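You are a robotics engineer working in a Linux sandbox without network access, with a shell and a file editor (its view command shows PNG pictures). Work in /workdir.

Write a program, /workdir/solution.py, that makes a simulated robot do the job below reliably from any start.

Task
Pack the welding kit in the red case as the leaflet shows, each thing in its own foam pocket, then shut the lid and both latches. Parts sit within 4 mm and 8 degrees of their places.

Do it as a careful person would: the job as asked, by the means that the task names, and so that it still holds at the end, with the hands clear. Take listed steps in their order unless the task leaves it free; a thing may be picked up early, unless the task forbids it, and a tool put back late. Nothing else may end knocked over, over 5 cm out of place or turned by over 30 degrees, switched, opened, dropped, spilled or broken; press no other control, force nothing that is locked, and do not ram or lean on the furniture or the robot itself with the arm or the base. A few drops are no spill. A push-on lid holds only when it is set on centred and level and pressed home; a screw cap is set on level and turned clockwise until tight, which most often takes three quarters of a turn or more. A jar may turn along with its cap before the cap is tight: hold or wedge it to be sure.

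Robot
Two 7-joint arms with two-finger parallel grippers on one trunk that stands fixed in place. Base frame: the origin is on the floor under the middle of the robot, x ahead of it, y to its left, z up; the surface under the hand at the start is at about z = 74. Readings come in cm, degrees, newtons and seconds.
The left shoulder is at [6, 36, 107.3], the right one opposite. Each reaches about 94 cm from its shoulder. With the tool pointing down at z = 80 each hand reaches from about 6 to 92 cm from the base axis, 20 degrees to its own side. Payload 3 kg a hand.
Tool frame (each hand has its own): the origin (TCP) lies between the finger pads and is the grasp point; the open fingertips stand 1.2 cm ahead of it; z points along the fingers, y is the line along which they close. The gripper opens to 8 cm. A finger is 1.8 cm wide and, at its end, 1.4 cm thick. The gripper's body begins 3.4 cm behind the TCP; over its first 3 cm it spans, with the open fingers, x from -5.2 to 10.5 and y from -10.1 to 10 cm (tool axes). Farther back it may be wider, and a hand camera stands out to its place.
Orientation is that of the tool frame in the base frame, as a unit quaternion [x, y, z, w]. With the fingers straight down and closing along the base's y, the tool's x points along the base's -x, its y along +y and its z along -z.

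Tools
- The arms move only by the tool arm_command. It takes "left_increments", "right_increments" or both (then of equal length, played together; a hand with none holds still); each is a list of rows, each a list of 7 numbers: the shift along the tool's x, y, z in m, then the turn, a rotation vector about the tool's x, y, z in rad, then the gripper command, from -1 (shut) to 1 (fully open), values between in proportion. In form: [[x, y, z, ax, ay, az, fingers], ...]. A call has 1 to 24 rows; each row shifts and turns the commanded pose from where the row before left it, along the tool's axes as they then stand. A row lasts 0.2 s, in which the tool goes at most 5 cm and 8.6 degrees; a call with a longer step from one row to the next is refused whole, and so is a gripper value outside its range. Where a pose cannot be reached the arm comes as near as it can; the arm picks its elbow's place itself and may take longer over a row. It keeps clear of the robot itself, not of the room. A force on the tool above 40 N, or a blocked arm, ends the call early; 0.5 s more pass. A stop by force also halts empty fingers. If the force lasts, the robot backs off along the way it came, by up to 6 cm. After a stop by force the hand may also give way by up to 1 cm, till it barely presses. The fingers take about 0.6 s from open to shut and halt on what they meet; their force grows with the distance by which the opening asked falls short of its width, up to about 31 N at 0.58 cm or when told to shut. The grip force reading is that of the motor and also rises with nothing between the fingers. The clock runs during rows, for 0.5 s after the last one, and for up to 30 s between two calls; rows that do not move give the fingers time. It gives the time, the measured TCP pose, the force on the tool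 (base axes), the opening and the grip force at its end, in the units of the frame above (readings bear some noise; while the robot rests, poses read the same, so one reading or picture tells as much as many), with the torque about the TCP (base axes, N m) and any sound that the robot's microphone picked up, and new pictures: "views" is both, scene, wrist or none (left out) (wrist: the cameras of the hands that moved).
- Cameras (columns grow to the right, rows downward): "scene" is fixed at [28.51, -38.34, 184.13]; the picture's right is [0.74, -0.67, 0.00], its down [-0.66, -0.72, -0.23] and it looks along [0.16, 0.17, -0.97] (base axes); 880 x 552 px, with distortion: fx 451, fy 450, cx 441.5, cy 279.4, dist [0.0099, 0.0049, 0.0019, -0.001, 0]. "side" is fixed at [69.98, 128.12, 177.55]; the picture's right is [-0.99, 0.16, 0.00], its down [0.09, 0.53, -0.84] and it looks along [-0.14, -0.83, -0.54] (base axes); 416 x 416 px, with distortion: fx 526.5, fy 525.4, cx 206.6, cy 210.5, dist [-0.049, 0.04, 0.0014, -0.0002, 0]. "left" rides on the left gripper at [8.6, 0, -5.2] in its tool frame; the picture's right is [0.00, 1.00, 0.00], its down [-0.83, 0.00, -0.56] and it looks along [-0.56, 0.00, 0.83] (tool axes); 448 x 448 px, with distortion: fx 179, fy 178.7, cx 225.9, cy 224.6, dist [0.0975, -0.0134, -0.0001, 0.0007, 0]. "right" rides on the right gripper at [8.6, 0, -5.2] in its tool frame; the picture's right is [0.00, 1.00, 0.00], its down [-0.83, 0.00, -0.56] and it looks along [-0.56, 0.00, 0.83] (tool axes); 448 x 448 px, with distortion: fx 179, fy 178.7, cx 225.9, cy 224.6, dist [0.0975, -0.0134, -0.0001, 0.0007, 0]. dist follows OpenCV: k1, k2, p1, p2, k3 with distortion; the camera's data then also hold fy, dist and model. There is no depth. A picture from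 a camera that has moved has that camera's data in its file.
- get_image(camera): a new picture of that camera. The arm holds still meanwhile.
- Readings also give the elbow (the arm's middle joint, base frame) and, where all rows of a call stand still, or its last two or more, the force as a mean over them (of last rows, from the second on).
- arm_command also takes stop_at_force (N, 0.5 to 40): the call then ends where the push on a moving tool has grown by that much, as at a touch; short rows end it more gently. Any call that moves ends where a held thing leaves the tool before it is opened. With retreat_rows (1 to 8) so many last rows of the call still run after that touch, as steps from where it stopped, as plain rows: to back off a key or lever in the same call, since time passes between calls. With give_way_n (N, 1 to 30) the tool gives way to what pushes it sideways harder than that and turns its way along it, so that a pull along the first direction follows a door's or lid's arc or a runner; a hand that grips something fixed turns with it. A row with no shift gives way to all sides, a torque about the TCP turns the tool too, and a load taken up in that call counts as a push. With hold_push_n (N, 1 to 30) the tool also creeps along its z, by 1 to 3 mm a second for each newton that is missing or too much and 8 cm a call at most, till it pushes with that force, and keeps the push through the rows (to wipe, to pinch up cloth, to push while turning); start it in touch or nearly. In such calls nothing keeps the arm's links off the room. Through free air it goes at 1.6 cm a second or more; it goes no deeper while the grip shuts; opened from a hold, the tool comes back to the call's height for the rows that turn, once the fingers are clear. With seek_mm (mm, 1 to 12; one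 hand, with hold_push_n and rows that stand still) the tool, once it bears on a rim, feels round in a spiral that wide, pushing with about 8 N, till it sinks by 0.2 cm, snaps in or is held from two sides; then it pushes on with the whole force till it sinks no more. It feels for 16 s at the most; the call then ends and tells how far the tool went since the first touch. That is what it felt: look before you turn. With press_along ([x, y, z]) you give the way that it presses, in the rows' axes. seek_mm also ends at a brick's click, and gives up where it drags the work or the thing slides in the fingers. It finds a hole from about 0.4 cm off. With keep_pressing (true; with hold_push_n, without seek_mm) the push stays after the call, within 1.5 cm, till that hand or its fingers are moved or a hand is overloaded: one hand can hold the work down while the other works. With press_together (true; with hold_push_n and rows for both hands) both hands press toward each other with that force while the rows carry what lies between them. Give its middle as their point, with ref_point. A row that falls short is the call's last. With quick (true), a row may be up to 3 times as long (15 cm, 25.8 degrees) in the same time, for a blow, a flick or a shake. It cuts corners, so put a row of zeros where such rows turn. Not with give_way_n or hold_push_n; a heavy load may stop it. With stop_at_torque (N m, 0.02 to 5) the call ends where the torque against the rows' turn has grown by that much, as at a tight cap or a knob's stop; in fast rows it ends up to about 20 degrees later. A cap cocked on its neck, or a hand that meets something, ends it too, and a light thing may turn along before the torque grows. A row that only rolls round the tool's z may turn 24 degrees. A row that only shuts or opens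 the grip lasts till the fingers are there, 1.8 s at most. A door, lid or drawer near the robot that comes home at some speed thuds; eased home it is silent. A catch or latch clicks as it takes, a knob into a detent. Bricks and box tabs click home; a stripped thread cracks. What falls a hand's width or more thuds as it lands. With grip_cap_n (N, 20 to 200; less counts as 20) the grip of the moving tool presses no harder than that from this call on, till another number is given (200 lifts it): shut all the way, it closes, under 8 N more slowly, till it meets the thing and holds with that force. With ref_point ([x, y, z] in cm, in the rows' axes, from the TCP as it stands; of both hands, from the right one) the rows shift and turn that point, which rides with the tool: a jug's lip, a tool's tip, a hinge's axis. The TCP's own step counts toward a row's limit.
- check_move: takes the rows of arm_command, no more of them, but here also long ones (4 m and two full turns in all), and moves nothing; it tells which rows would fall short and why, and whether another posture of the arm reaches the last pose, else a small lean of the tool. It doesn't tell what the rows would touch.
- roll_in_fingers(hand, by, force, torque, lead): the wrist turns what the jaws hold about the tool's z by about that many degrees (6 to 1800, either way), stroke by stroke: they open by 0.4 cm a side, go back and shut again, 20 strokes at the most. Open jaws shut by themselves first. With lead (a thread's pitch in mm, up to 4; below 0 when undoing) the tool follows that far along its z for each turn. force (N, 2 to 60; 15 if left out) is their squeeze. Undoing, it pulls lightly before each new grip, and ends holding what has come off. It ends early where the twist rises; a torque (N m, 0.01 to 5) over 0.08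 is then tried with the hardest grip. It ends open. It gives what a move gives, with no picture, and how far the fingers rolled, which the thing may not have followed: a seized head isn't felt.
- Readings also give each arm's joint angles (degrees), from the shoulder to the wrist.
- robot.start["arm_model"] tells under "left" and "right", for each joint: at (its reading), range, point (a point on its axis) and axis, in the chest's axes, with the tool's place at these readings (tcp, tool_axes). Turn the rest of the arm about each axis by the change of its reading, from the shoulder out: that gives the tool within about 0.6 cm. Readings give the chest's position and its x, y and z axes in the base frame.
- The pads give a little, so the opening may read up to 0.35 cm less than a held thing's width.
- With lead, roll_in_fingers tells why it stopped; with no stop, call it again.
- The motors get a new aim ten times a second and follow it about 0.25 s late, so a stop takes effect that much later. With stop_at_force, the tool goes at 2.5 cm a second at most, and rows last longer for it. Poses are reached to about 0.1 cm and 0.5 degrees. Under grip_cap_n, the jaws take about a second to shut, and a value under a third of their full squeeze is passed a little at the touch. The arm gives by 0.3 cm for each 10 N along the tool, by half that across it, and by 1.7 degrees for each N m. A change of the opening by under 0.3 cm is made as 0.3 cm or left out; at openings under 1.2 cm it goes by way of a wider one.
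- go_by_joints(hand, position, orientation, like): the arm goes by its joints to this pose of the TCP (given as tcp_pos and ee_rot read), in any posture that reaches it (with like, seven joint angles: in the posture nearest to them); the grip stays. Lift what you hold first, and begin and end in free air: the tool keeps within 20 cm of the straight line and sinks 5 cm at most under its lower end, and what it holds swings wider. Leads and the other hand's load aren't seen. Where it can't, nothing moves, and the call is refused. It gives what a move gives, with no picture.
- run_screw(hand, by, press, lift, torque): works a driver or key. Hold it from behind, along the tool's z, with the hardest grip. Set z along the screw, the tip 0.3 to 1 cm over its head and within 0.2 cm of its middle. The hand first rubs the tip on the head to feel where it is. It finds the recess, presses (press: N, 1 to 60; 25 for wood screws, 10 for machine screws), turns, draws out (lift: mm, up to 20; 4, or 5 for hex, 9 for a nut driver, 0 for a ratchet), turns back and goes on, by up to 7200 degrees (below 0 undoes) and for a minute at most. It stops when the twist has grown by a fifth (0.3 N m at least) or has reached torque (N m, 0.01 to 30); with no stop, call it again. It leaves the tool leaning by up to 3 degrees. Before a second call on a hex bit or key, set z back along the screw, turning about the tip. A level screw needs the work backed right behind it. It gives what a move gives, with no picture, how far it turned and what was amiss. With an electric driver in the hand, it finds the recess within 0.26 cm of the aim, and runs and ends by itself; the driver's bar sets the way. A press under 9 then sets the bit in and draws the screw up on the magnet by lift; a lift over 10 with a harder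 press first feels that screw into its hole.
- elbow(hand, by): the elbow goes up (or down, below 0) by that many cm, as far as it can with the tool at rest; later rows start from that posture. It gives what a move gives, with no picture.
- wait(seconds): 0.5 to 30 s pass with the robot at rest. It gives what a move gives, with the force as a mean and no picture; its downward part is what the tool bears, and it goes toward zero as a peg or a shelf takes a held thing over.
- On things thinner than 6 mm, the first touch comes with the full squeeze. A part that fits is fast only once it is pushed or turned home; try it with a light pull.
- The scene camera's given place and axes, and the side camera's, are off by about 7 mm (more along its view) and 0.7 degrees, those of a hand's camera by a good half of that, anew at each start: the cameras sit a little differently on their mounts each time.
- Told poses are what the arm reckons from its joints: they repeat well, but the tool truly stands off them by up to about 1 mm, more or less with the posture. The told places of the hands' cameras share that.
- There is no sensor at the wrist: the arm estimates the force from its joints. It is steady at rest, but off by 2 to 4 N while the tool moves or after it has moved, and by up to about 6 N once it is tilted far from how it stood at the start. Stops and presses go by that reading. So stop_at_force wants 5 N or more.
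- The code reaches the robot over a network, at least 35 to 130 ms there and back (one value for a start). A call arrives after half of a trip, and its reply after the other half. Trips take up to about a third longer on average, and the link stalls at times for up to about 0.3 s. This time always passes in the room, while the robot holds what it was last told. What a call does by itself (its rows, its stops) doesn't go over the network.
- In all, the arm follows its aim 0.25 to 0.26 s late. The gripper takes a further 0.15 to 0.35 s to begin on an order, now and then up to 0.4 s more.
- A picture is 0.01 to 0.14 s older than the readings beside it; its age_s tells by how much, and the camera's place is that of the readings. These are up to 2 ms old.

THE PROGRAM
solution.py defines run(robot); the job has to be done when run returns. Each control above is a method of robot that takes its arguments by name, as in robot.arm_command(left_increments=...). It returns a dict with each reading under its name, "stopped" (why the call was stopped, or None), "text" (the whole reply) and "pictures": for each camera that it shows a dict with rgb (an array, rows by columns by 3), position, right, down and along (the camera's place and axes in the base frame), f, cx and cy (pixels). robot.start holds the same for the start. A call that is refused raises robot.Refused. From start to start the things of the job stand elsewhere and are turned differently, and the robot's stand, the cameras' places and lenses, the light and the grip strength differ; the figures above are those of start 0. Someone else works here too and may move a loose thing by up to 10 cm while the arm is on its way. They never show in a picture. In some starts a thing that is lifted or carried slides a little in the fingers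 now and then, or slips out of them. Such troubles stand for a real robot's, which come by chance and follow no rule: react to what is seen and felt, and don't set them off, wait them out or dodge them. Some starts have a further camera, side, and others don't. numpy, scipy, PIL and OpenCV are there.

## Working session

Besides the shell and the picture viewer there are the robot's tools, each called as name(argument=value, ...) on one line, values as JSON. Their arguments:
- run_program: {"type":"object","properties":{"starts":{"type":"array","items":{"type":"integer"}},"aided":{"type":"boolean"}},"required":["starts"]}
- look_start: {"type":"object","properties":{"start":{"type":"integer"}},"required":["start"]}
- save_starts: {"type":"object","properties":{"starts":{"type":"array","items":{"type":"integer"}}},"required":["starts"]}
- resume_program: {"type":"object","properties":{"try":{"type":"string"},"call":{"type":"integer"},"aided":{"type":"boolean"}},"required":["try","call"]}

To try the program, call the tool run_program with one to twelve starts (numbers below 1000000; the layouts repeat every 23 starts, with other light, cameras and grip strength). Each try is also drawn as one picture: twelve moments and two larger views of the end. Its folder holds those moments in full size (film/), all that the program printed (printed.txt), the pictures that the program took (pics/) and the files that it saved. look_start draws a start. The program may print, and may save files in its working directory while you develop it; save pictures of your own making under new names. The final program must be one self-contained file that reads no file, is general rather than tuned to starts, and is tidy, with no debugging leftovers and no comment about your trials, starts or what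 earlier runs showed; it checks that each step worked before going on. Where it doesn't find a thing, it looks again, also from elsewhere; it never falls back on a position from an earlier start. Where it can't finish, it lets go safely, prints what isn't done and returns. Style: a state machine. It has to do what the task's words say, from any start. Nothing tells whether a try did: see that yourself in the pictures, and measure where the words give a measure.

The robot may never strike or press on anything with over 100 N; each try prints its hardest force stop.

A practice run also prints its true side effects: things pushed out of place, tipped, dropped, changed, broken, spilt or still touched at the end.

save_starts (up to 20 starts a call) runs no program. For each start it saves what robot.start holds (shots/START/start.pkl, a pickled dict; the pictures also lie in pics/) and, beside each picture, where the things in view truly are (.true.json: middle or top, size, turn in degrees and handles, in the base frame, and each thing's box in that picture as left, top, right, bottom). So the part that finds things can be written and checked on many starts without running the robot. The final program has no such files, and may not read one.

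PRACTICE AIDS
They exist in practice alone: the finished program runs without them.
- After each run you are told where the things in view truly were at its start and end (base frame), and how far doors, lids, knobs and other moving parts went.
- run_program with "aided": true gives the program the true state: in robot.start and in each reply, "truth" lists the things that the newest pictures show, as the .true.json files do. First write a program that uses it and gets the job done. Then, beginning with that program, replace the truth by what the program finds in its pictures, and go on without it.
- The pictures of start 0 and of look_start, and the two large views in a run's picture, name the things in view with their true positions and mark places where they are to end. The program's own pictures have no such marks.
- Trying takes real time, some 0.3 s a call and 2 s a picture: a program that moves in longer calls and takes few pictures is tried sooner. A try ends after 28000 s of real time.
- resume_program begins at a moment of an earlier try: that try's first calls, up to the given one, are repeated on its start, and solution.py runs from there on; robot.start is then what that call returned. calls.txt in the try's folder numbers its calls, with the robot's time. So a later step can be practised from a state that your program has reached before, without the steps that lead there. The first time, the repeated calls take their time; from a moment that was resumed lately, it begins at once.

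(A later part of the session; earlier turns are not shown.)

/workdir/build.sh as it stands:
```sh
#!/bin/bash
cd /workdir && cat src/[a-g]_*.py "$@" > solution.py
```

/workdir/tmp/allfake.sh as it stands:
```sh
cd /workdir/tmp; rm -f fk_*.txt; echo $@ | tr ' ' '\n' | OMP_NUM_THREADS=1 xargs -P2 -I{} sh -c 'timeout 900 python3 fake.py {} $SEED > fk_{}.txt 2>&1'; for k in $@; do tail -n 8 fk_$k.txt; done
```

View /workdir/runs/043_start240/film/11_4578s.png

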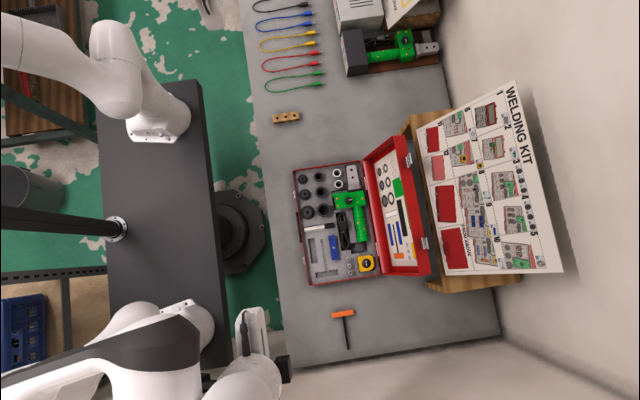

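```bash
cd /workdir; ./build.sh dev/debug.py; cd tmp; cat fake.py | sed -n 1,90p; time timeout 560 bash allfake.sh 10 20
```

```text
"""kinematic fake robot; vision is replaced by the truth"""
import sys,os; sys.path.insert(0,'/workdir/tmp')
k=int(sys.argv[1]); seed=int(sys.argv[2]) if len(sys.argv)>2 else 0
os.makedirs(f'/workdir/tmp/fake/{k}',exist_ok=True); os.chdir(f'/workdir/tmp/fake/{k}')
from feas import *
from scipy.spatial.transform import Rotation as Ro
W,karms,_=setup(k,seed); K={a.side:a for a in karms}; W.held={}
TR=[]
class Robot:
    class Refused(Exception): pass
    def __init__(s): s.start=pickle.load(open(f'/workdir/shots/{k}/start.pkl','rb')); s.t=0; s.sw=0
    def reply(s,text=''):
        r=dict(stopped=None,text=text,time=s.t,pictures={})
        for n,a in K.items():
            r.update({n+'_tcp_pos':a.pose[:3,3],n+'_ee_rot':Ro.from_matrix(a.pose[:3,:3]).as_quat(),n+'_width':a.width,n+'_contact_force':[0,0,0],n+'_joint angles':a.angles})
        return r
    def arm_command(s,grip_cap_n=None,**kw):
        n='left' if 'left_increments' in kw else 'right'; a=K[n]; rows=kw[n+'_increments']; text=''
        for r in rows:
            assert np.linalg.norm(r[:3])<=.05 and np.degrees(np.linalg.norm(r[3:6]))<8.6
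            a.pose=a.pose@S.frame(np.array(r[:3])*100,np.degrees(r[3:6])); s.t+=.2
            if n in W.held: TR.append((id(W.held[n][0]),*S.carry(S.inverse(W.case),(a.pose@W.held[n][1])[:3,3])))
        s.t+=.6; op=(rows[-1][6]+1)*4
        if any(any(r[:6]) for r in rows):
            an,ok=a.postures([a.pose]); a.angles=an[0]
            if not ok[0]: S.print('  !! out of reach',n,an[0].round())
        if grip_cap_n:
            if op>0.01:
                if n in W.held:
                    p,rel=W.held.pop(n); p.pose=a.pose@rel
                    if p.pose[2,3]<74.3: p.pose[2,3]=74; W.loose.append(p)
                a.width=op
            elif grip_cap_n==20: a.width=3.0
            elif a.pose[2,3]<79:
                pl=job.plan; p=min(W.loose,key=lambda p:S.apart(p.pose,pl.part.pose)[0]); W.loose.remove(p); W.held[n]=(p,S.inverse(pl.grasp.after)); a.width=pl.grasp.width-.1
            else: a.width=0
        if job.resume is S.State.LATCH: text='heard: click'
        return s.reply(text)
    def go_by_joints(s,hand,position,orientation,like):
        a=K[hand]; P=a.chain(np.linspace(a.angles,like,20))[2][:,:3,3]; lo=min(a.pose[2,3],position[2])
        d=S.unit(P[-1]-P[0]); off=np.linalg.norm((P-P[0])-np.clip((P-P[0])@d,0,np.linalg.norm(P[-1]-P[0]))[:,None]*d,axis=1).max()
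        if off>20 or P[:,2].min()<lo-5: S.print('  !! would refuse',off,lo-P[:,2].min())
        a.pose=S.frame(position,Ro.from_quat(orientation).as_rotvec(degrees=True)); a.angles=np.array(like); s.t+=3; s.sw+=1
        return s.reply()
class V:
    def __init__(s,arm): s.arm=arm; s.eye=S.carry(arm.pose,S.CAMERA_AT)
S.Arm.look=lambda s: V(s)
S.spot_case=lambda v: W.case
S.Scene.fit_case=S.Scene.fit_full_case=lambda s,*a,**kw: S.Fit(W.case,1,100)
def near(p): return min([q for q in W.loose if q.kind is p.kind],key=lambda q:S.apart(p.pose,q.pose)[0])
def fit_part(s,views,p,*a,**kw):
    if getattr(p,'pulled',0): near(p).pose=p.pose
    return S.Fit(near(p).pose.copy(),1,100)
S.Scene.fit_part=fit_part
S.Scene.identify=lambda s,v,p:(p.kind,fit_part(s,v,p))
S.Scene.fit_packed=lambda s,v,po:S.Fit(s.case@s.packed[po],1,100)
S.Scene.suspects=lambda *a:[]
S.Scene.shows_lid_shut=lambda s,v:False
def detect(s,views):
    for p in W.loose:
        if not any(S.apart(p.pose,q.pose)[0]<1 for q in s.loose) and any(np.linalg.norm(v.eye-p.pose[:3,3])<30 and not S.hidden(s.fixtures(),v.eye,p.pose[None,:3,3]+(0,0,1.5)).any() for v in views): s.loose.append(S.Part(p.kind,p.pose.copy()))
S.Scene.detect=detect
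S.Job.fit_load=lambda s,arm,*a:S.Fit(arm.load.pose,1,100)
_pull=S.Job.pull
def pull(s): s.plan.part.pulled=1; return _pull(s)
S.Job.pull=pull
_ex=S.Router.escape
_sl=S.Job.take_lid; N=[0]
def tl(s,h): N[0]+=1; _sl(s,h)
S.Job.take_lid=tl
def press(s):
    t=s.planner.touch(s.doubtful)
    if not t: S.print('  !! no touch',s.doubtful.kind.name)
    else: t[0].grip(t[2]); s.go(t[0],S.shift(z=4)@t[1]); S.print('  touch',t[0].side,round(S.slant(t[1])))
    return s.accept()
S.Job.press=press
S.Fit.__str__=lambda s:''
r=Robot(); job=S.Job(S.Counting(r)); S.JOB[:]=[job]; job.run()
T=open('debug.txt').read().split('\n'); bad=[l for l in T if '!!' in l or 'no look' in l or l[:4].isupper() and l[0]!='[']
print(f"L{k} t{r.t:.0f} cpu{time.process_time():.0f} swings{r.sw} lid{N[0]} set{sum('] SET_DOWN' in l for l in T)}",T[-2][:60]); [print('   ',l[:150]) for l in bad[:7]]

im=np.full((460,500,3),255,np.uint8); px=lambda u,v:(int(250-v*5),int(300-u*5))
cv2.rectangle(im,px(11.7,19.2),px(-11.7,-19.2),(0,0,200)); cv2.line(im,px(-21.6,60),px(-21.6,-60),0); cv2.line(im,px(26.2,25),px(26.2,-25),0)
for a,b in zip(TR,TR[1:]):
    if a[0]==b[0] and np.linalg.norm(np.subtract(a[1:],b[1:]))<3:
        h=a[3]+2.18; cv2.line(im,px(*a[1:3]),px(*b[1:3]),(0,150,0) if h<7.2 else (255,0,0) if h<11 else (0,0,255),1)
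cv2.putText(im,f'L{k} max {max(a[3] for a in TR)+2.18:.0f}',(5,15),0,.5,0); cv2.imwrite('tr.png',im)
L10 t1512 cpu90 swings216 lid4 set5 The kit is packed, the lid shut and both latches closed.
      !! out of reach right [  29.   71.    0.   34.    3.   89. -178.]
      !! out of reach right [ 12.  56.   9.  82.  44.  21. 111.]
      !! out of reach right [ 12.  47.   7.  93.  37.  27. 116.]
      !! out of reach right [ 11.  42.   8. 102.  44.  19. 111.]
      !! out of reach right [  1. -15.  -0. 174. 105.  31.  22.]
L20 t1405 cpu91 swings201 lid3 set5 The kit is packed, the lid shut and both latches closed.
      !! out of reach right [ -33.    3.    0.  173.   79.   31. -114.]
      !! out of reach right [ -31.    5.    1.  171.   81.   31. -114.]
real	1m32.633s
user	2m57.817s
sys	0m4.042s
```

```bash
cd /workdir/tmp; timeout 560 bash allfake.sh 0 3 7 8 11 13 14 16 | grep -v "out of reach"; python3 - <<'E'
import cv2,numpy as np
ims=[cv2.imread(f'/workdir/tmp/fake/{k}/tr.png')[100:430,20:480] for k in (10,20,0,3,7,8,11,13,14)]
cv2.imwrite('/workdir/tmp/trs.png',np.vstack([np.hstack(ims[i:i+3]) for i in (0,3,6)]))
E
```

```text
L0 t1221 cpu59 swings174 lid2 set3 The kit is packed, the lid shut and both latches closed.
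L3 t1504 cpu81 swings217 lid4 set5 The kit is packed, the lid shut and both latches closed.
L7 t1699 cpu133 swings265 lid5 set4 The kit is packed, the lid shut and both latches closed.
L8 t1099 cpu66 swings156 lid2 set2 The kit is packed, the lid shut and both latches closed.
L11 t1157 cpu51 swings160 lid2 set2 The kit is packed, the lid shut and both latches closed.
L13 t1673 cpu113 swings253 lid5 set5 The kit is packed, the lid shut and both latches closed.
L14 t1585 cpu129 swings258 lid5 set2 The kit is packed, the lid shut and both latches closed.
L16 t1169 cpu64 swings171 lid2 set2 The kit is packed, the lid shut and both latches closed.
```

View /workdir/tmp/trs.png

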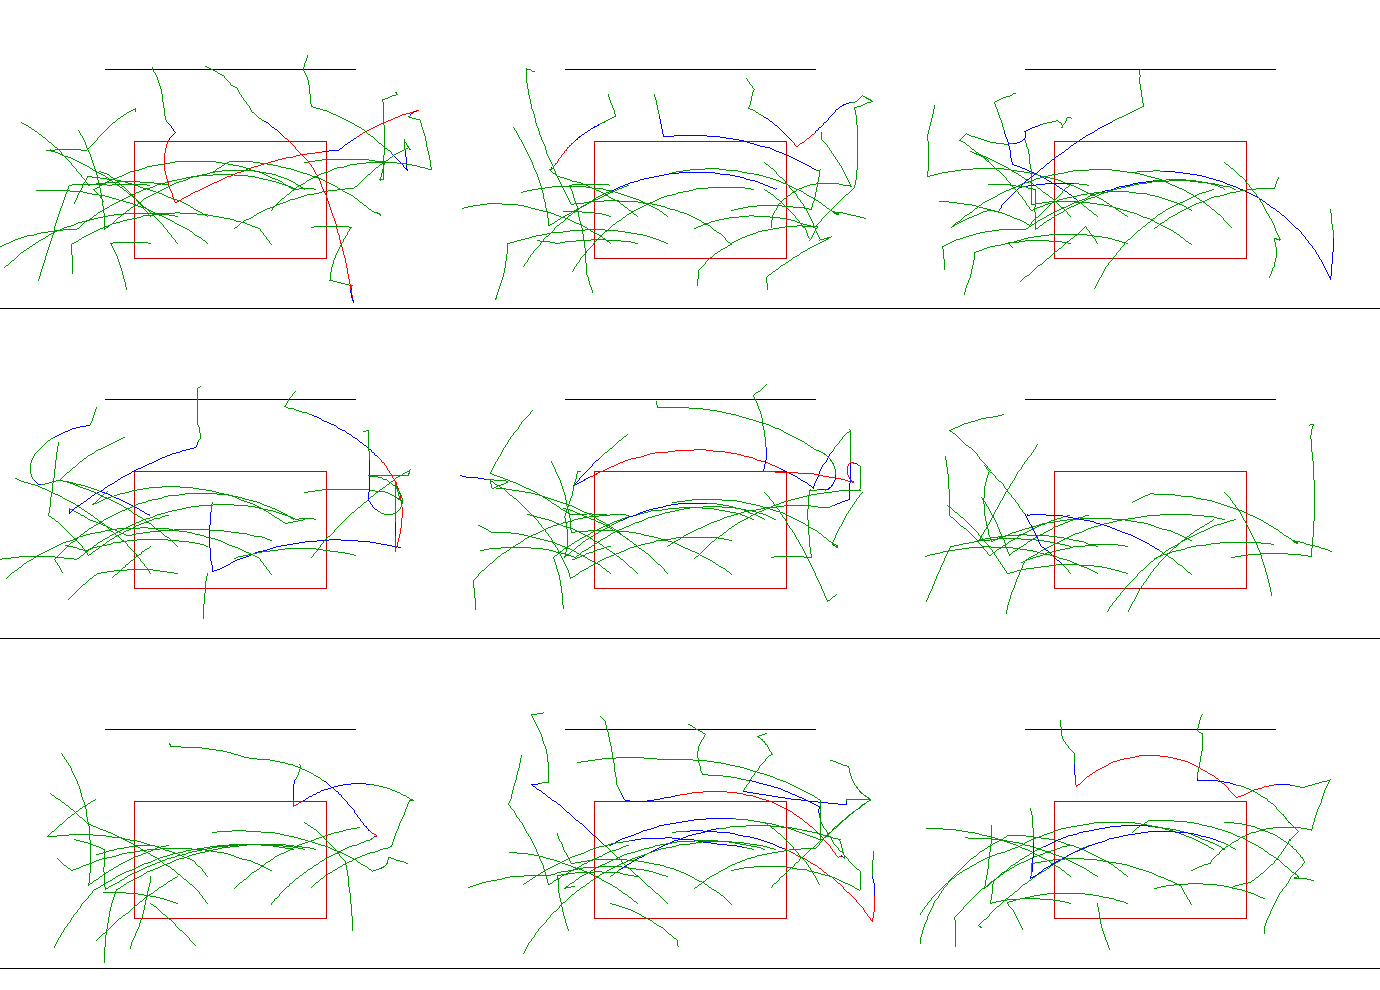

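```bash
cd /workdir/tmp; grep -n "PICK\|SET_DOWN\|PULL" fake/10/debug.txt | cut -c1-140 | head -24
```

```text
13:[259s cpu15 call90] PICK marker [ 28.6 -15.9] right yaw165 slant28 skew20 open3.6 lid12.0  
16:[274s cpu16 call96] SET_DOWN 
22:[322s cpu31 call115] PICK stand foot [26.5 15.6] right yaw-160 slant28 skew48 open6.6 lid12.0  
25:[334s cpu31 call120] SET_DOWN 
32:[391s cpu43 call145] PICK key [26.7  4.9] right yaw-117 slant46 skew0 open2.8 lid12.0  
35:[417s cpu44 call155] SET_DOWN 
44:[511s cpu51 call191] PICK welder [ -3.  -30.1] right yaw-71 slant0 skew0 open7.4 lid105.0 direct 
55:[564s cpu52 call214] PICK small cup die [ 5.8 26. ] left yaw1 slant0 skew0 open4.4 lid105.0 direct 
66:[597s cpu53 call231] PICK medium cup die [-13.5  45. ] left yaw2 slant0 skew0 open5.0 lid105.0 direct 
77:[631s cpu55 call247] PICK large cup die [-0.6 31.1] left yaw4 slant0 skew0 open5.8 lid105.0 direct 
88:[665s cpu56 call263] PICK small nose die [-17.9  20.7] left yaw5 slant0 skew0 open3.0 lid105.0 direct 
101:[735s cpu62 call293] PICK medium nose die [17.7 18.8] left yaw-4 slant8 skew0 open3.6 lid12.0  
104:[746s cpu62 call298] SET_DOWN 
109:[812s cpu66 call323] PICK medium nose die [10. 36.] left yaw-0 slant0 skew0 open3.6 lid105.0 direct 
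120:[845s cpu67 call338] PICK large nose die [ 2.  38.6] left yaw3 slant0 skew0 open4.3 lid105.0 direct 
131:[880s cpu69 call354] PICK coupler [-16.1  38.2] left yaw-2 slant0 skew0 open4.1 lid105.0 direct 
142:[926s cpu70 call375] PICK coupler [15.6 41.6] left yaw44 slant0 skew0 open4.1 lid105.0 direct 
153:[970s cpu72 call395] PICK bolt [-0.3 25.2] left yaw2 slant0 skew0 open2.5 lid105.0 direct 
164:[1016s cpu75 call415] PICK bolt [14.  30.2] left yaw-24 slant0 skew0 open2.5 lid105.0 direct 
175:[1066s cpu78 call437] PICK bolt [-11.4  50.4] left yaw7 slant8 skew0 open2.5 lid105.0 direct 
187:[1130s cpu82 call465] PICK tape measure [ 21.6 -33.1] right yaw27 slant8 skew0 open6.1 lid105.0  
190:[1141s cpu83 call470] SET_DOWN 
195:[1162s cpu84 call481] PICK tape measure [  4. -30.] right yaw-75 slant0 skew0 open6.1 lid105.0 direct 
206:[1199s cpu84 call500] PICK marker [ 10. -36.] right yaw30 slant8 skew0 open2.7 lid105.0 direct 
```

```bash
cd /workdir/tmp; grep -n "PICK\|SET_DOWN\|PULL" fake/10/debug.txt | cut -c1-140 | tail -5; sed -n 13,17p fake/10/debug.txt | cut -c1-150; sed -n 22,40p fake/10/debug.txt | cut -c1-190
```

```text
195:[1162s cpu84 call481] PICK tape measure [  4. -30.] right yaw-75 slant0 skew0 open6.1 lid105.0 direct 
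206:[1199s cpu84 call500] PICK marker [ 10. -36.] right yaw30 slant8 skew0 open2.7 lid105.0 direct 
218:[1243s cpu85 call521] PICK stand foot [ 16. -38.] right yaw-105 slant0 skew0 open3.2 lid105.0 direct 
230:[1305s cpu87 call548] PICK stand foot [-14.7  31.5] left yaw-14 slant0 skew0 open3.2 lid105.0 direct 
242:[1356s cpu88 call571] PICK key [-16. -20.] right yaw75 slant0 skew0 open2.8 lid105.0 direct 
[259s cpu15 call90] PICK marker [ 28.6 -15.9] right yaw165 slant28 skew20 open3.6 lid12.0  
   #-1 hover 1.00 n100 d[0. 0. 0.] r[0. 0. 0.] z74.00 t0
   #-1 last 1.00 n100 d[0. 0. 0.] r[0. 0. 0.] z74.00 t0
[274s cpu16 call96] SET_DOWN 
   set d[-0.  -0.  -0.2] r[ 0. -0. -0.] F[0 0 0] w1.4 q[ -2.  52.  -2.  85. -15.  67. -25.] ()
[322s cpu31 call115] PICK stand foot [26.5 15.6] right yaw-160 slant28 skew48 open6.6 lid12.0  
   #-1 hover 1.00 n100 d[0. 0. 0.] r[0. 0. 0.] z74.00 t0
   #-1 last 1.00 n100 d[0. 0. 0.] r[0. 0. 0.] z74.00 t0
[334s cpu31 call120] SET_DOWN 
  !! out of reach right [  29.   71.    0.   34.    3.   89. -178.]
   set d[ 0.  -0.  -0.2] r[ 0. -0.  0.] F[0 0 0] w1.9 q[ -0.  50.  -4.  90. -32.  51. -56.] ()
[381s cpu34 call141] CHOOSE welder(-3,-30,-161) smallcupd(6,26) smallnose(-18,21) mediumcup(-14,45) mediumnos(18,19) largecupd(-1,31) largenose(2,39) bolt(0,25) bolt(14,30) bolt(-11,50) coup
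[381s cpu41 call141] INSPECT key [26.7  4.9] right yaw-117 slant46 skew0 open2.8 lid12.0  
   #-1 inspect 1.00 n100 d[0. 0. 0.] r[0. 0. 0.] z74.00 t0
[391s cpu41 call145] CHOOSE welder(-3,-30,-161) smallcupd(6,26) smallnose(-18,21) mediumcup(-14,45) mediumnos(18,19) largecupd(-1,31) largenose(2,39) bolt(0,25) bolt(14,30) bolt(-11,50) coup
[391s cpu43 call145] PICK key [26.7  4.9] right yaw-117 slant46 skew0 open2.8 lid12.0  
   #-1 hover 1.00 n100 d[0. 0. 0.] r[0. 0. 0.] z74.00 t0
   #-1 last 1.00 n100 d[0. 0. 0.] r[0. 0. 0.] z74.00 t0
[417s cpu44 call155] SET_DOWN 
  !! out of reach right [ 12.  56.   9.  82.  44.  21. 111.]
  !! out of reach right [ 12.  47.   7.  93.  37.  27. 116.]
  !! out of reach right [ 11.  42.   8. 102.  44.  19. 111.]
  !! out of reach right [  1. -15.  -0. 174. 105.  31.  22.]
   set d[ 0.  -0.  -0.2] r[-0. -0. -0.] F[0 0 0] w1.5 q[ -2.  21.   2. 153.  99.  44.   8.] ()
```

```bash
cd /workdir; ./build.sh dev/debug.py
```

```text
(no output)
```

run_program(starts=[253,256,257,260,263,264,266,267,268,270,272,273], aided=true)

```text
start 253: the program ran to its end; ended at 1308 s after 664 calls; force stops 0; side effects: none; picture: runs/044_start253/film.png
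truly, at the start (base frame, cm): finished welder with tied flex middle [44.7, -55.5, 76.9], turned 179.0 degrees; small cup die middle [54.6, 12.8, 75.5], turned -18.0 degrees; small nose die middle [27.8, 17.7, 75.7], turned 135.0 degrees; medium cup die middle [68.0, 7.4, 75.6], turned 143.0 degrees; medium nose die middle [30.3, 6.5, 75.8], turned 162.0 degrees; large cup die middle [65.6, 23.5, 75.7], turned -96.0 degrees; large nose die middle [37.2, 8.1, 75.9], turned -159.0 degrees; die bolt middle [28.9, -8.3, 75.6], turned -85.0 degrees; die bolt middle [32.8, 21.6, 75.6], turned -173.0 degrees; die bolt middle [49.8, 12.8, 75.6], turned 63.0 degrees; white trial coupler middle [46.3, 22.7, 75.7], turned -27.0 degrees; white trial coupler middle [49.1, 6.4, 75.7], turned -142.0 degrees; blue stand foot middle [58.5, 5.4, 75.1], turned -30.0 degrees; blue stand foot middle [62.9, -3.8, 75.1], turned -110.0 degrees; yellow tape measure middle [31.0, -43.3, 75.3], turned -111.0 degrees; pipe marker middle [51.0, -45.2, 74.7], turned 112.0 degrees
truly, at the end (base frame, cm): finished welder with tied flex middle [52.0, -15.7, 77.5], turned -90.0 degrees; small cup die middle [43.4, -3.3, 76.1], turned 38.0 degrees; small nose die middle [37.9, -3.4, 76.3], turned 136.0 degrees; medium cup die middle [43.3, -8.7, 76.2], turned -156.0 degrees; medium nose die middle [37.9, -8.7, 76.4], turned 162.0 degrees; large cup die middle [43.3, -14.7, 76.3], turned -126.0 degrees; large nose die middle [37.9, -14.8, 76.5], turned -159.0 degrees; die bolt middle [48.7, -36.4, 76.2], turned -10.0 degrees; die bolt middle [48.6, -31.8, 76.2], turned -128.0 degrees; die bolt middle [48.6, -34.3, 76.2], turned 3.0 degrees; white trial coupler middle [49.5, -3.2, 76.3],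 turned 33.0 degrees; white trial coupler middle [49.5, -7.0, 76.3], turned 128.0 degrees; blue stand foot middle [37.7, -27.5, 76.3], turned -90.0 degrees; blue stand foot middle [44.6, -27.4, 76.3], turned -90.0 degrees; yellow tape measure middle [54.0, -34.1, 76.3], turned -90.0 degrees; pipe marker middle [41.0, -20.2, 76.2], turned -90.0 degrees

start 256: the program ran to its end; ended at 1769 s after 876 calls; force stops 0; side effects: none; picture: runs/044_start256/film.png
truly, at the start (base frame, cm): finished welder with tied flex middle [52.7, -43.5, 76.9], turned 179.0 degrees; small cup die middle [46.9, 14.0, 75.5], turned 14.0 degrees; small nose die middle [66.7, 33.5, 75.7], turned 105.0 degrees; medium cup die middle [74.8, 11.7, 75.6], turned 4.0 degrees; medium nose die middle [42.6, 22.8, 75.8], turned 168.0 degrees; large cup die middle [53.3, 23.4, 75.7], turned -93.0 degrees; large nose die middle [38.7, -4.2, 75.9], turned 127.0 degrees; die bolt middle [48.0, 24.0, 75.6], turned -86.0 degrees; die bolt middle [64.1, 15.0, 75.6], turned 23.0 degrees; die bolt middle [49.8, 42.1, 75.6], turned 146.0 degrees; white trial coupler middle [80.8, 17.1, 75.7], turned -172.0 degrees; white trial coupler middle [73.9, 24.9, 75.7], turned -43.0 degrees; blue stand foot middle [84.6, -3.8, 75.1], turned -74.0 degrees; blue stand foot middle [46.8, 35.2, 75.1], turned -163.0 degrees; yellow tape measure middle [84.0, -22.6, 75.3], turned -50.0 degrees; pipe marker middle [51.2, -34.5, 74.7], turned -96.0 degrees
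truly, at the end (base frame, cm): finished welder with tied flex middle [62.2, -5.8, 77.5], turned -90.0 degrees; small cup die middle [53.4, 6.6, 76.1], turned -1.0 degrees; small nose die middle [48.0, 6.6, 76.3], turned 105.0 degrees; medium cup die middle [53.4, 1.3, 76.2], turned 11.0 degrees; medium nose die middle [48.0, 1.3, 76.4], turned 168.0 degrees; large cup die middle [53.4, -4.8, 76.3], turned -123.0 degrees; large nose die middle [47.9, -4.8, 76.5], turned 127.0 degrees; die bolt middle [58.7, -21.8, 76.2], turned -85.0 degrees; die bolt middle [58.8, -26.4, 76.2], turned -67.0 degrees; die bolt middle [58.8, -24.1, 76.2], turned 71.0 degrees; white trial coupler middle [59.5, 6.8, 76.3], turned 112.0 degrees; white trial coupler middle [59.6, 3.0, 76.3], turned -117.0 degrees; blue stand foot middle [54.7, -17.4, 76.3], turned -90.0 degrees; blue stand foot middle [47.9, -17.5, 76.3], turned 90.0 degrees; yellow tape measure middle [64.3, -24.1, 76.3], turned -92.0 degrees; pipe marker middle [51.0, -10.2, 76.2], turned -90.0 degrees

start 257: the program ran to its end; ended at 1688 s after 810 calls; force stops 0; side effects: none; picture: runs/044_start257/film.png
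truly, at the start (base frame, cm): finished welder with tied flex middle [52.6, -44.3, 76.9], turned -179.0 degrees; small cup die middle [39.1, 10.1, 75.5], turned -80.0 degrees; small nose die middle [54.8, 20.7, 75.7], turned 41.0 degrees; medium cup die middle [61.7, 27.5, 75.6], turned -86.0 degrees; medium nose die middle [39.1, 2.8, 75.8], turned -159.0 degrees; large cup die middle [46.6, 23.4, 75.7], turned -104.0 degrees; large nose die middle [55.4, 31.4, 75.9], turned -78.0 degrees; die bolt middle [38.7, 31.6, 75.6], turned -13.0 degrees; die bolt middle [59.3, 13.0, 75.6], turned -121.0 degrees; die bolt middle [42.7, 14.5, 75.6], turned 152.0 degrees; white trial coupler middle [39.3, 19.7, 75.7], turned 91.0 degrees; white trial coupler middle [47.4, 15.8, 75.7], turned -44.0 degrees; blue stand foot middle [68.1, 20.9, 75.1], turned -94.0 degrees; blue stand foot middle [79.2, 18.6, 75.1], turned -87.0 degrees; yellow tape measure middle [47.6, -33.2, 75.3], turned -88.0 degrees; pipe marker middle [86.9, -13.3, 74.7], turned 42.0 degrees
truly, at the end (base frame, cm): finished welder with tied flex middle [62.1, -5.6, 77.5], turned -90.0 degrees; small cup die middle [53.3, 6.7, 76.1], turned -20.0 degrees; small nose die middle [47.9, 6.7, 76.3], turned 40.0 degrees; medium cup die middle [53.4, 1.3, 76.2], turned -57.0 degrees; medium nose die middle [48.0, 1.4, 76.4], turned -163.0 degrees; large cup die middle [53.4, -4.7, 76.3], turned -74.0 degrees; large nose die middle [47.9, -4.7, 76.5], turned -79.0 degrees; die bolt middle [58.6, -26.3, 76.2], turned -118.0 degrees; die bolt middle [58.7, -22.0, 76.2], turned -62.0 degrees; die bolt middle [58.6, -24.2, 76.2], turned 91.0 degrees; white trial coupler middle [59.6, 3.1, 76.3], turned 1.0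 degrees; white trial coupler middle [59.6, 6.8, 76.3], turned 16.0 degrees; blue stand foot middle [47.8, -17.4, 76.3], turned 90.0 degrees; blue stand foot middle [54.6, -17.5, 76.3], turned 90.0 degrees; yellow tape measure middle [64.2, -24.1, 76.3], turned -89.0 degrees; pipe marker middle [51.0, -10.1, 76.2], turned 90.0 degrees

start 260: the program ran to its end; ended at 2174 s after 1009 calls; force stops 0; side effects: none; picture: runs/044_start260/film.png
truly, at the start (base frame, cm): finished welder with tied flex middle [54.2, -43.8, 76.9], turned 169.0 degrees; small cup die middle [40.2, 13.9, 75.5], turned -103.0 degrees; small nose die middle [46.9, 32.9, 75.7], turned -173.0 degrees; medium cup die middle [54.4, 29.4, 75.6], turned 123.0 degrees; medium nose die middle [49.2, 22.9, 75.8], turned -80.0 degrees; large nose die middle [50.5, 15.8, 75.9], turned -59.0 degrees; die bolt middle [30.5, 15.7, 75.6], turned -13.0 degrees; die bolt middle [57.8, 12.6, 75.6], turned 167.0 degrees; die bolt middle [41.9, 32.4, 75.6], turned 68.0 degrees; white trial coupler middle [69.9, 22.3, 75.7], turned -95.0 degrees; white trial coupler middle [30.1, 33.2, 75.7], turned 66.0 degrees; blue stand foot middle [56.7, 40.0, 75.1], turned -77.0 degrees; blue stand foot middle [59.8, 18.3, 75.1], turned 163.0 degrees; yellow tape measure middle [33.8, -38.9, 75.3], turned -141.0 degrees; pipe marker middle [81.1, -18.4, 74.7], turned -16.0 degrees; right latch of the red case middle [67.4, -20.0, 102.7], turned to 75.0 degrees (shut 0.0, open 80.0)
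truly, at the end (base frame, cm): finished welder with tied flex middle [52.1, -5.7, 77.5], turned -90.0 degrees; small cup die middle [43.3, 6.7, 76.1], turned -118.0 degrees; small nose die middle [37.9, 6.6, 76.3], turned -173.0 degrees; medium cup die middle [43.3, 1.4, 76.2], turned 96.0 degrees; medium nose die middle [37.9, 1.3, 76.4], turned -81.0 degrees; large cup die middle [43.3, -4.6, 76.3], turned -66.0 degrees; large nose die middle [38.0, -4.7, 76.5], turned -125.0 degrees; die bolt middle [48.8, -24.2, 76.2], turned 9.0 degrees; white trial coupler middle [49.5, 6.9, 76.3], turned -155.0 degrees; white trial coupler middle [49.6, 3.2, 76.3], turned 157.0 degrees; blue stand foot middle [37.8, -17.4, 76.3], turned 90.0 degrees; blue stand foot middle [44.7, -17.4, 76.3], turned -90.0 degrees; yellow tape measure middle [54.3, -24.0, 76.3], turned -88.0 degrees; pipe marker middle [40.9, -10.1, 76.2], turned -89.0 degrees; orange die key middle [41.2, -20.2, 76.2], turned -89.0 degrees
truly, parts that move: right latch of the red case turns from 0 (shut) to 80 (open) degrees: 75 at the start, 64.9 to 75 on the way, 64.9 at the end; left latch of the red case turns from 0 (shut) to 80 (open) degrees: 75 at the start, 72.6 to 75 on the way, 72.6 at the end; lid of the red case turns from 0 (shut) to 105 (open) degrees: 105 at the start, 105 to 105 on the way, 105 at the end

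start 263: the program ran to its end; ended at 1828 s after 884 calls; force stops 0; side effects: none; picture: runs/044_start263/film.png
truly, at the start (base frame, cm): finished welder with tied flex middle [53.0, -39.5, 76.9], turned -161.0 degrees; small cup die middle [61.9, 16.6, 75.5], turned 166.0 degrees; small nose die middle [38.2, 11.3, 75.7], turned 155.0 degrees; medium cup die middle [42.6, 35.6, 75.6], turned -133.0 degrees; medium nose die middle [73.8, 9.4, 75.8], turned 26.0 degrees; large cup die middle [55.5, 21.7, 75.7], turned 79.0 degrees; large nose die middle [58.1, 29.2, 75.9], turned 138.0 degrees; die bolt middle [55.8, 15.8, 75.6], turned -58.0 degrees; die bolt middle [70.1, 20.8, 75.6], turned 36.0 degrees; die bolt middle [44.7, 41.0, 75.6], turned -173.0 degrees; white trial coupler middle [40.0, 28.8, 75.7], turned 13.0 degrees; white trial coupler middle [71.7, 32.2, 75.7], turned 149.0 degrees; blue stand foot middle [82.6, 6.1, 75.1], turned -28.0 degrees; blue stand foot middle [41.4, 22.1, 75.1], turned -14.0 degrees; yellow tape measure middle [77.6, -42.6, 75.3], turned 117.0 degrees; pipe marker middle [84.7, -25.4, 74.7], turned -125.0 degrees
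truly, at the end (base frame, cm): finished welder with tied flex middle [62.0, -5.7, 77.5], turned -90.0 degrees; small cup die middle [53.2, 6.6, 76.1], turned 106.0 degrees; small nose die middle [47.8, 6.6, 76.3], turned 156.0 degrees; medium cup die middle [53.2, 1.3, 76.2], turned -133.0 degrees; medium nose die middle [47.8, 1.3, 76.4], turned 117.0 degrees; large cup die middle [53.2, -4.8, 76.3], turned 79.0 degrees; large nose die middle [47.8, -4.7, 76.5], turned 138.0 degrees; die bolt middle [58.7, -22.0, 76.2], turned -34.0 degrees; die bolt middle [58.7, -24.1, 76.2], turned 7.0 degrees; die bolt middle [58.6, -26.3, 76.2], turned 98.0 degrees; white trial coupler middle [59.4, 3.1, 76.3], turned -76.0 degrees; white trial coupler middle [59.3, 6.9, 76.3], turned 30.0 degrees; blue stand foot middle [47.7, -17.5, 76.3], turned 90.0 degrees; blue stand foot middle [54.5, -17.5, 76.3], turned -90.0 degrees; yellow tape measure middle [64.1, -24.0, 76.3], turned -90.0 degrees; pipe marker middle [50.9, -10.2, 76.2], turned -90.0 degrees

start 264: the program ran to its end; ended at 1821 s after 897 calls; force stops 0; side effects: none; picture: runs/044_start264/film.png
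truly, at the start (base frame, cm): finished welder with tied flex middle [56.1, -54.8, 76.9], turned 178.0 degrees; small cup die middle [39.3, 0.7, 75.5], turned 139.0 degrees; small nose die middle [39.9, -12.4, 75.7], turned -118.0 degrees; medium cup die middle [41.0, 7.4, 75.6], turned 180.0 degrees; medium nose die middle [50.6, 5.9, 75.8], turned 169.0 degrees; large cup die middle [69.1, 7.4, 75.7], turned -28.0 degrees; large nose die middle [70.3, 16.5, 75.9], turned -5.0 degrees; die bolt middle [39.5, 15.9, 75.6], turned -92.0 degrees; die bolt middle [61.2, 11.7, 75.6], turned -6.0 degrees; die bolt middle [36.5, 5.8, 75.6], turned 71.0 degrees; white trial coupler middle [58.1, 7.3, 75.7], turned 99.0 degrees; white trial coupler middle [78.4, 14.3, 75.7], turned -41.0 degrees; blue stand foot middle [80.2, -7.4, 75.1], turned 22.0 degrees; blue stand foot middle [57.3, 15.2, 75.1], turned 96.0 degrees; yellow tape measure middle [42.7, -43.8, 75.3], turned -79.0 degrees; pipe marker middle [63.3, -45.3, 74.7], turned -83.0 degrees
truly, at the end (base frame, cm): finished welder with tied flex middle [62.1, -15.7, 77.5], turned -90.0 degrees; small cup die middle [53.3, -3.3, 76.1], turned -149.0 degrees; small nose die middle [47.8, -3.3, 76.3], turned -122.0 degrees; medium cup die middle [53.3, -8.5, 76.2], turned 150.0 degrees; medium nose die middle [47.9, -8.7, 76.4], turned 170.0 degrees; large cup die middle [53.4, -14.7, 76.3], turned -28.0 degrees; large nose die middle [47.9, -14.7, 76.5], turned -5.0 degrees; die bolt middle [58.8, -31.7, 76.2], turned -92.0 degrees; die bolt middle [58.9, -36.3, 76.2], turned 69.0 degrees; die bolt middle [58.8, -34.0, 76.2], turned 12.0 degrees; white trial coupler middle [59.5, -3.1, 76.3], turned 39.0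 degrees; white trial coupler middle [59.5, -6.9, 76.3], turned -116.0 degrees; blue stand foot middle [54.7, -27.4, 76.3], turned -90.0 degrees; blue stand foot middle [47.9, -27.4, 76.3], turned 90.0 degrees; yellow tape measure middle [64.2, -33.9, 76.3], turned -90.0 degrees; pipe marker middle [50.9, -20.1, 76.2], turned -89.0 degrees

start 266: the program ran to its end; ended at 1980 s after 958 calls; force stops 0; side effects: none; picture: runs/044_start266/film.png
truly, at the start (base frame, cm): finished welder with tied flex middle [48.9, -65.1, 76.9], turned -177.0 degrees; small cup die middle [75.8, -10.5, 75.5], turned -20.0 degrees; small nose die middle [29.7, -26.2, 75.7], turned 5.0 degrees; medium cup die middle [32.8, -4.3, 75.6], turned -84.0 degrees; medium nose die middle [48.5, 7.7, 75.8], turned 152.0 degrees; large cup die middle [41.3, 15.8, 75.7], turned -170.0 degrees; large nose die middle [76.4, 1.0, 75.9], turned 70.0 degrees; die bolt middle [42.1, 4.8, 75.6], turned 133.0 degrees; die bolt middle [41.7, -5.5, 75.6], turned 20.0 degrees; die bolt middle [28.3, 4.8, 75.6], turned 25.0 degrees; white trial coupler middle [66.5, -6.0, 75.7], turned 158.0 degrees; white trial coupler middle [67.9, 5.3, 75.7], turned -48.0 degrees; blue stand foot middle [52.2, -1.9, 75.1], turned -131.0 degrees; blue stand foot middle [74.2, -28.1, 75.1], turned 59.0 degrees; yellow tape measure middle [42.4, -54.5, 75.3], turned -101.0 degrees; pipe marker middle [72.4, -43.7, 74.7], turned -161.0 degrees
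truly, at the end (base frame, cm): finished welder with tied flex middle [52.2, -25.7, 77.5], turned -90.0 degrees; small cup die middle [43.5, -13.3, 76.1], turned 176.0 degrees; small nose die middle [38.0, -13.3, 76.3], turned 5.0 degrees; medium cup die middle [43.5, -18.6, 76.2], turned -113.0 degrees; medium nose die middle [38.0, -18.7, 76.4], turned 152.0 degrees; large cup die middle [43.5, -24.7, 76.3], turned -170.0 degrees; large nose die middle [38.0, -24.8, 76.5], turned 160.0 degrees; die bolt middle [48.9, -44.0, 76.2], turned 73.0 degrees; die bolt middle [48.8, -46.3, 76.2], turned 96.0 degrees; die bolt middle [48.8, -41.9, 76.2], turned 26.0 degrees; white trial coupler middle [49.6, -17.0, 76.3], turned -67.0 degrees; white trial coupler middle [49.6, -13.2, 76.3], turned -137.0 degrees; blue stand foot middle [37.8, -37.3, 76.3], turned -90.0 degrees; blue stand foot middle [44.7, -37.4, 76.3], turned 90.0 degrees; yellow tape measure middle [54.3, -44.0, 76.3], turned -89.0 degrees; pipe marker middle [41.0, -30.0, 76.2], turned -90.0 degrees

start 267: the program ran to its end; ended at 1536 s after 775 calls; force stops 0; side effects: none; picture: runs/044_start267/film.png
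truly, at the start (base frame, cm): finished welder with tied flex middle [42.9, -43.0, 76.9], turned 180.0 degrees; small cup die middle [53.2, 34.4, 75.5], turned 162.0 degrees; small nose die middle [42.7, 21.1, 75.7], turned -29.0 degrees; medium cup die middle [51.3, 26.7, 75.6], turned 0.0 degrees; medium nose die middle [29.1, -2.1, 75.8], turned -15.0 degrees; large cup die middle [27.2, 35.8, 75.7], turned 61.0 degrees; large nose die middle [33.0, 15.2, 75.9], turned 96.0 degrees; die bolt middle [34.5, 36.4, 75.6], turned -80.0 degrees; die bolt middle [53.9, 21.4, 75.6], turned -146.0 degrees; die bolt middle [57.2, 13.6, 75.6], turned 53.0 degrees; white trial coupler middle [29.5, 28.6, 75.7], turned -88.0 degrees; white trial coupler middle [33.4, 23.5, 75.7], turned 46.0 degrees; blue stand foot middle [74.8, 7.8, 75.1], turned 130.0 degrees; blue stand foot middle [43.9, 13.4, 75.1], turned -173.0 degrees; yellow tape measure middle [32.3, -33.1, 75.3], turned 89.0 degrees; pipe marker middle [42.8, -31.4, 74.7], turned -84.0 degrees
truly, at the end (base frame, cm): finished welder with tied flex middle [52.2, -5.5, 77.5], turned -90.0 degrees; small cup die middle [43.4, 6.7, 76.1], turned 103.0 degrees; small nose die middle [37.9, 6.7, 76.3], turned -29.0 degrees; medium cup die middle [43.3, 1.4, 76.2], turned 30.0 degrees; medium nose die middle [37.8, 1.4, 76.4], turned -15.0 degrees; large cup die middle [43.3, -4.8, 76.3], turned 31.0 degrees; large nose die middle [37.8, -4.7, 76.5], turned 96.0 degrees; die bolt middle [48.6, -22.0, 76.2], turned -80.0 degrees; die bolt middle [48.8, -24.2, 76.2], turned 154.0 degrees; die bolt middle [48.7, -26.3, 76.2], turned -37.0 degrees; white trial coupler middle [49.5, 3.2, 76.3], turned 2.0 degrees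; white trial coupler middle [49.5, 7.0, 76.3], turned -43.0 degrees; blue stand foot middle [44.6, -17.4, 76.3], turned -90.0 degrees; blue stand foot middle [37.8, -17.4, 76.3], turned 90.0 degrees; yellow tape measure middle [54.1, -24.1, 76.3], turned -89.0 degrees; pipe marker middle [40.8, -10.2, 76.2], turned -90.0 degrees

start 268: the program ran to its end; ended at 1663 s after 820 calls; force stops 0; side effects: none; picture: runs/044_start268/film.png
truly, at the start (base frame, cm): finished welder with tied flex middle [56.2, -37.4, 76.9], turned 175.0 degrees; small cup die middle [38.8, 29.2, 75.5], turned -155.0 degrees; small nose die middle [73.3, 35.1, 75.7], turned 24.0 degrees; medium cup die middle [64.0, 26.8, 75.6], turned -44.0 degrees; medium nose die middle [74.2, 19.9, 75.8], turned -83.0 degrees; large cup die middle [56.2, 18.3, 75.7], turned -59.0 degrees; large nose die middle [48.6, 14.2, 75.9], turned 0.0 degrees; die bolt middle [40.8, 36.2, 75.6], turned 144.0 degrees; die bolt middle [49.8, 41.3, 75.6], turned -102.0 degrees; die bolt middle [62.0, 34.6, 75.6], turned -129.0 degrees; white trial coupler middle [39.6, 20.2, 75.7], turned -10.0 degrees; white trial coupler middle [46.9, 35.1, 75.7], turned 171.0 degrees; blue stand foot middle [65.0, 19.1, 75.1], turned 37.0 degrees; blue stand foot middle [84.6, 5.0, 75.1], turned -80.0 degrees; yellow tape measure middle [38.9, 1.2, 75.3], turned 71.0 degrees; pipe marker middle [38.7, -14.0, 74.7], turned -12.0 degrees
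truly, at the end (base frame, cm): finished welder with tied flex middle [62.1, -5.9, 77.5], turned -90.0 degrees; small cup die middle [53.2, 6.6, 76.1], turned -95.0 degrees; small nose die middle [47.8, 6.5, 76.3], turned 98.0 degrees; medium cup die middle [53.3, 1.3, 76.2], turned -47.0 degrees; medium nose die middle [47.9, 1.2, 76.4], turned -38.0 degrees; large cup die middle [53.3, -4.8, 76.3], turned -89.0 degrees; large nose die middle [47.8, -4.7, 76.5], turned -1.0 degrees; die bolt middle [58.7, -22.0, 76.2], turned 144.0 degrees; die bolt middle [58.6, -24.2, 76.2], turned -161.0 degrees; die bolt middle [58.7, -26.4, 76.2], turned 140.0 degrees; white trial coupler middle [59.6, 6.7, 76.3], turned 49.0 degrees; white trial coupler middle [59.4, 2.9, 76.3], turned 81.0 degrees; blue stand foot middle [47.7, -17.5, 76.3], turned -90.0 degrees; blue stand foot middle [54.4, -17.5, 76.3], turned -90.0 degrees; yellow tape measure middle [64.1, -24.1, 76.3], turned -90.0 degrees; pipe marker middle [50.8, -10.2, 76.2], turned -90.0 degrees

start 270: the program ran to its end; ended at 2664 s after 1174 calls; force stops 1, the hardest at 40 N; side effects: none; picture: runs/044_start270/film.png
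truly, at the start (base frame, cm): finished welder with tied flex middle [42.9, -45.2, 76.9], turned 178.0 degrees; small cup die middle [49.6, 28.4, 75.5], turned 161.0 degrees; small nose die middle [30.6, 17.4, 75.7], turned 26.0 degrees; medium cup die middle [29.2, 6.9, 75.6], turned -107.0 degrees; large cup die middle [56.9, 21.3, 75.7], turned 76.0 degrees; large nose die middle [48.9, 17.8, 75.9], turned 63.0 degrees; die bolt middle [64.4, 35.9, 75.6], turned -136.0 degrees; die bolt middle [73.3, 22.3, 75.6], turned 113.0 degrees; die bolt middle [28.6, 1.8, 75.6], turned -31.0 degrees; white trial coupler middle [57.7, 29.9, 75.7], turned -164.0 degrees; white trial coupler middle [37.8, 22.3, 75.7], turned 102.0 degrees; blue stand foot middle [70.9, -10.2, 75.1], turned 106.0 degrees; blue stand foot middle [69.5, 1.0, 75.1], turned -13.0 degrees; pipe marker middle [49.1, -32.2, 74.7], turned 103.0 degrees; orange die key middle [75.7, -37.9, 74.8], turned 168.0 degrees; left latch of the red case middle [67.4, 2.0, 102.7], turned to 75.0 degrees (shut 0.0, open 80.0)
truly, at the end (base frame, cm): finished welder with tied flex middle [52.2, -6.4, 77.5], turned -89.0 degrees; small cup die middle [43.1, 5.8, 76.1], turned 165.0 degrees; small nose die middle [37.7, 5.6, 76.3], turned 28.0 degrees; medium cup die middle [43.3, 0.5, 76.2], turned -116.0 degrees; medium nose die middle [37.9, 0.3, 76.4], turned -157.0 degrees; large cup die middle [43.4, -5.7, 76.3], turned 78.0 degrees; large nose die middle [38.1, -5.8, 76.5], turned 65.0 degrees; die bolt middle [49.3, -22.7, 76.2], turned -44.0 degrees; die bolt middle [49.3, -25.0, 76.2], turned -90.0 degrees; white trial coupler middle [49.4, 6.1, 76.3], turned -103.0 degrees; white trial coupler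 middle [49.4, 2.3, 76.3], turned 13.0 degrees; blue stand foot middle [38.1, -18.5, 76.3], turned 91.0 degrees; blue stand foot middle [45.0, -18.3, 76.3], turned 91.0 degrees; yellow tape measure middle [54.8, -24.7, 76.3], turned -91.0 degrees; pipe marker middle [41.2, -11.1, 76.2], turned -89.0 degrees; orange die key middle [41.6, -21.2, 76.2], turned -89.0 degrees
truly, parts that move: left latch of the red case turns from 0 (shut) to 80 (open) degrees: 75 at the start, 67.4 to 75 on the way, 67.4 at the end; right latch of the red case turns from 0 (shut) to 80 (open) degrees: 75 at the start, 29 to 80 on the way, 64.9 at the end; lid of the red case turns from 0 (shut) to 105 (open) degrees: 105 at the start, 105 to 105 on the way, 105 at the end

start 272: the program ran to its end; ended at 2039 s after 978 calls; force stops 0; side effects: none; picture: runs/044_start272/film.png
truly, at the start (base frame, cm): finished welder with tied flex middle [51.2, -49.4, 76.9], turned 176.0 degrees; small cup die middle [55.4, 29.3, 75.5], turned 89.0 degrees; small nose die middle [34.8, -11.0, 75.7], turned -53.0 degrees; medium cup die middle [37.5, 14.6, 75.6], turned -12.0 degrees; medium nose die middle [52.2, 22.3, 75.8], turned 30.0 degrees; large cup die middle [57.3, 12.7, 75.7], turned -78.0 degrees; large nose die middle [36.5, 29.3, 75.9], turned 80.0 degrees; die bolt middle [63.9, 14.3, 75.6], turned -82.0 degrees; die bolt middle [36.0, -6.5, 75.6], turned 91.0 degrees; die bolt middle [76.3, 10.8, 75.6], turned 38.0 degrees; white trial coupler middle [44.2, 17.5, 75.7], turned 32.0 degrees; white trial coupler middle [67.9, 7.3, 75.7], turned -154.0 degrees; blue stand foot middle [68.8, 25.6, 75.1], turned 175.0 degrees; blue stand foot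 middle [75.3, -4.9, 75.1], turned 0.0 degrees; yellow tape measure middle [35.9, -38.8, 75.3], turned -82.0 degrees; pipe marker middle [75.6, -25.8, 74.7], turned 6.0 degrees
truly, at the end (base frame, cm): finished welder with tied flex middle [57.1, -10.6, 77.5], turned -90.0 degrees; small cup die middle [48.3, 1.7, 76.1], turned 149.0 degrees; medium cup die middle [48.3, -3.6, 76.2], turned -19.0 degrees; medium nose die middle [42.9, -3.6, 76.4], turned 30.0 degrees; large cup die middle [48.3, -9.7, 76.3], turned -108.0 degrees; large nose die middle [42.8, -9.7, 76.5], turned 79.0 degrees; die bolt middle [53.8, -31.1, 76.2], turned -154.0 degrees; die bolt middle [53.7, -29.0, 76.2], turned 31.0 degrees; die bolt middle [53.7, -26.9, 76.2], turned -148.0 degrees; white trial coupler middle [54.4, -1.9, 76.3], turned -31.0 degrees; white trial coupler middle [54.5, 2.0, 76.3], turned 20.0 degrees; blue stand foot middle [42.7, -22.3, 76.3], turned -90.0 degrees; blue stand foot middle [49.5, -22.3, 76.3], turned -90.0 degrees; yellow tape measure middle [59.1, -29.0, 76.3], turned -91.0 degrees; pipe marker middle [45.9, -15.0, 76.2], turned -90.0 degrees; orange die key middle [46.1, -25.1, 76.2], turned -90.0 degrees

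start 273: the program ran to its end; ended at 3163 s after 1442 calls; force stops 0; side effects: kc nose is still touched; picture: runs/044_start273/film.png
truly, at the start (base frame, cm): finished welder with tied flex middle [37.6, -69.6, 76.9], turned 180.0 degrees; small cup die middle [39.1, -9.3, 75.5], turned 16.0 degrees; small nose die middle [39.8, 11.0, 75.7], turned 77.0 degrees; medium cup die middle [62.6, -18.2, 75.6], turned 80.0 degrees; medium nose die middle [33.3, -4.0, 75.8], turned -79.0 degrees; large cup die middle [43.0, -0.8, 75.7], turned 146.0 degrees; large nose die middle [21.5, 4.3, 75.9], turned 72.0 degrees; die bolt middle [27.2, -11.1, 75.6], turned -123.0 degrees; die bolt middle [24.3, -36.0, 75.6], turned -66.0 degrees; die bolt middle [28.2, -1.3, 75.6], turned 139.0 degrees; white trial coupler middle [22.9, -15.1, 75.7], turned -114.0 degrees; white trial coupler middle [56.0, 0.7, 75.7], turned -25.0 degrees; blue stand foot middle [67.1, -3.5, 75.1], turned -113.0 degrees; blue stand foot middle [62.5, -27.5, 75.1], turned -148.0 degrees; yellow tape measure middle [23.5, -50.1, 75.3], turned 8.0 degrees; pipe marker middle [66.5, -46.4, 74.7], turned -20.0 degrees
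truly, at the end (base frame, cm): finished welder with tied flex middle [48.3, -31.2, 77.5], turned -91.0 degrees; small cup die middle [39.7, -18.7, 76.1], turned 78.0 degrees; small nose die middle [34.4, -18.6, 76.3], turned 78.0 degrees; medium cup die middle [39.6, -24.0, 76.2], turned -79.0 degrees; medium nose die middle [34.3, -23.9, 76.4], turned -79.0 degrees; large cup die middle [39.6, -30.1, 76.3], turned 169.0 degrees; large nose die middle [18.2, 4.1, 74.9], turned 98.0 degrees; die bolt middle [27.2, -11.1, 75.6], turned -123.0 degrees; die bolt middle [24.3, -36.0, 75.6], turned -66.0 degrees; die bolt middle [28.2, -1.3, 75.6], turned 139.0 degrees; white trial coupler middle [22.9, -15.1, 75.7], turned -114.0 degrees; white trial coupler middle [56.0, 0.7, 75.7], turned -25.0 degrees; blue stand foot middle [67.1, -3.5, 75.1], turned -113.0 degrees; blue stand foot middle [39.6, -62.0, 75.1], turned -135.0 degrees; yellow tape measure middle [23.5, -50.1, 75.3], turned 8.0 degrees; pipe marker middle [47.8, -73.1, 74.7], turned -151.0 degrees
```

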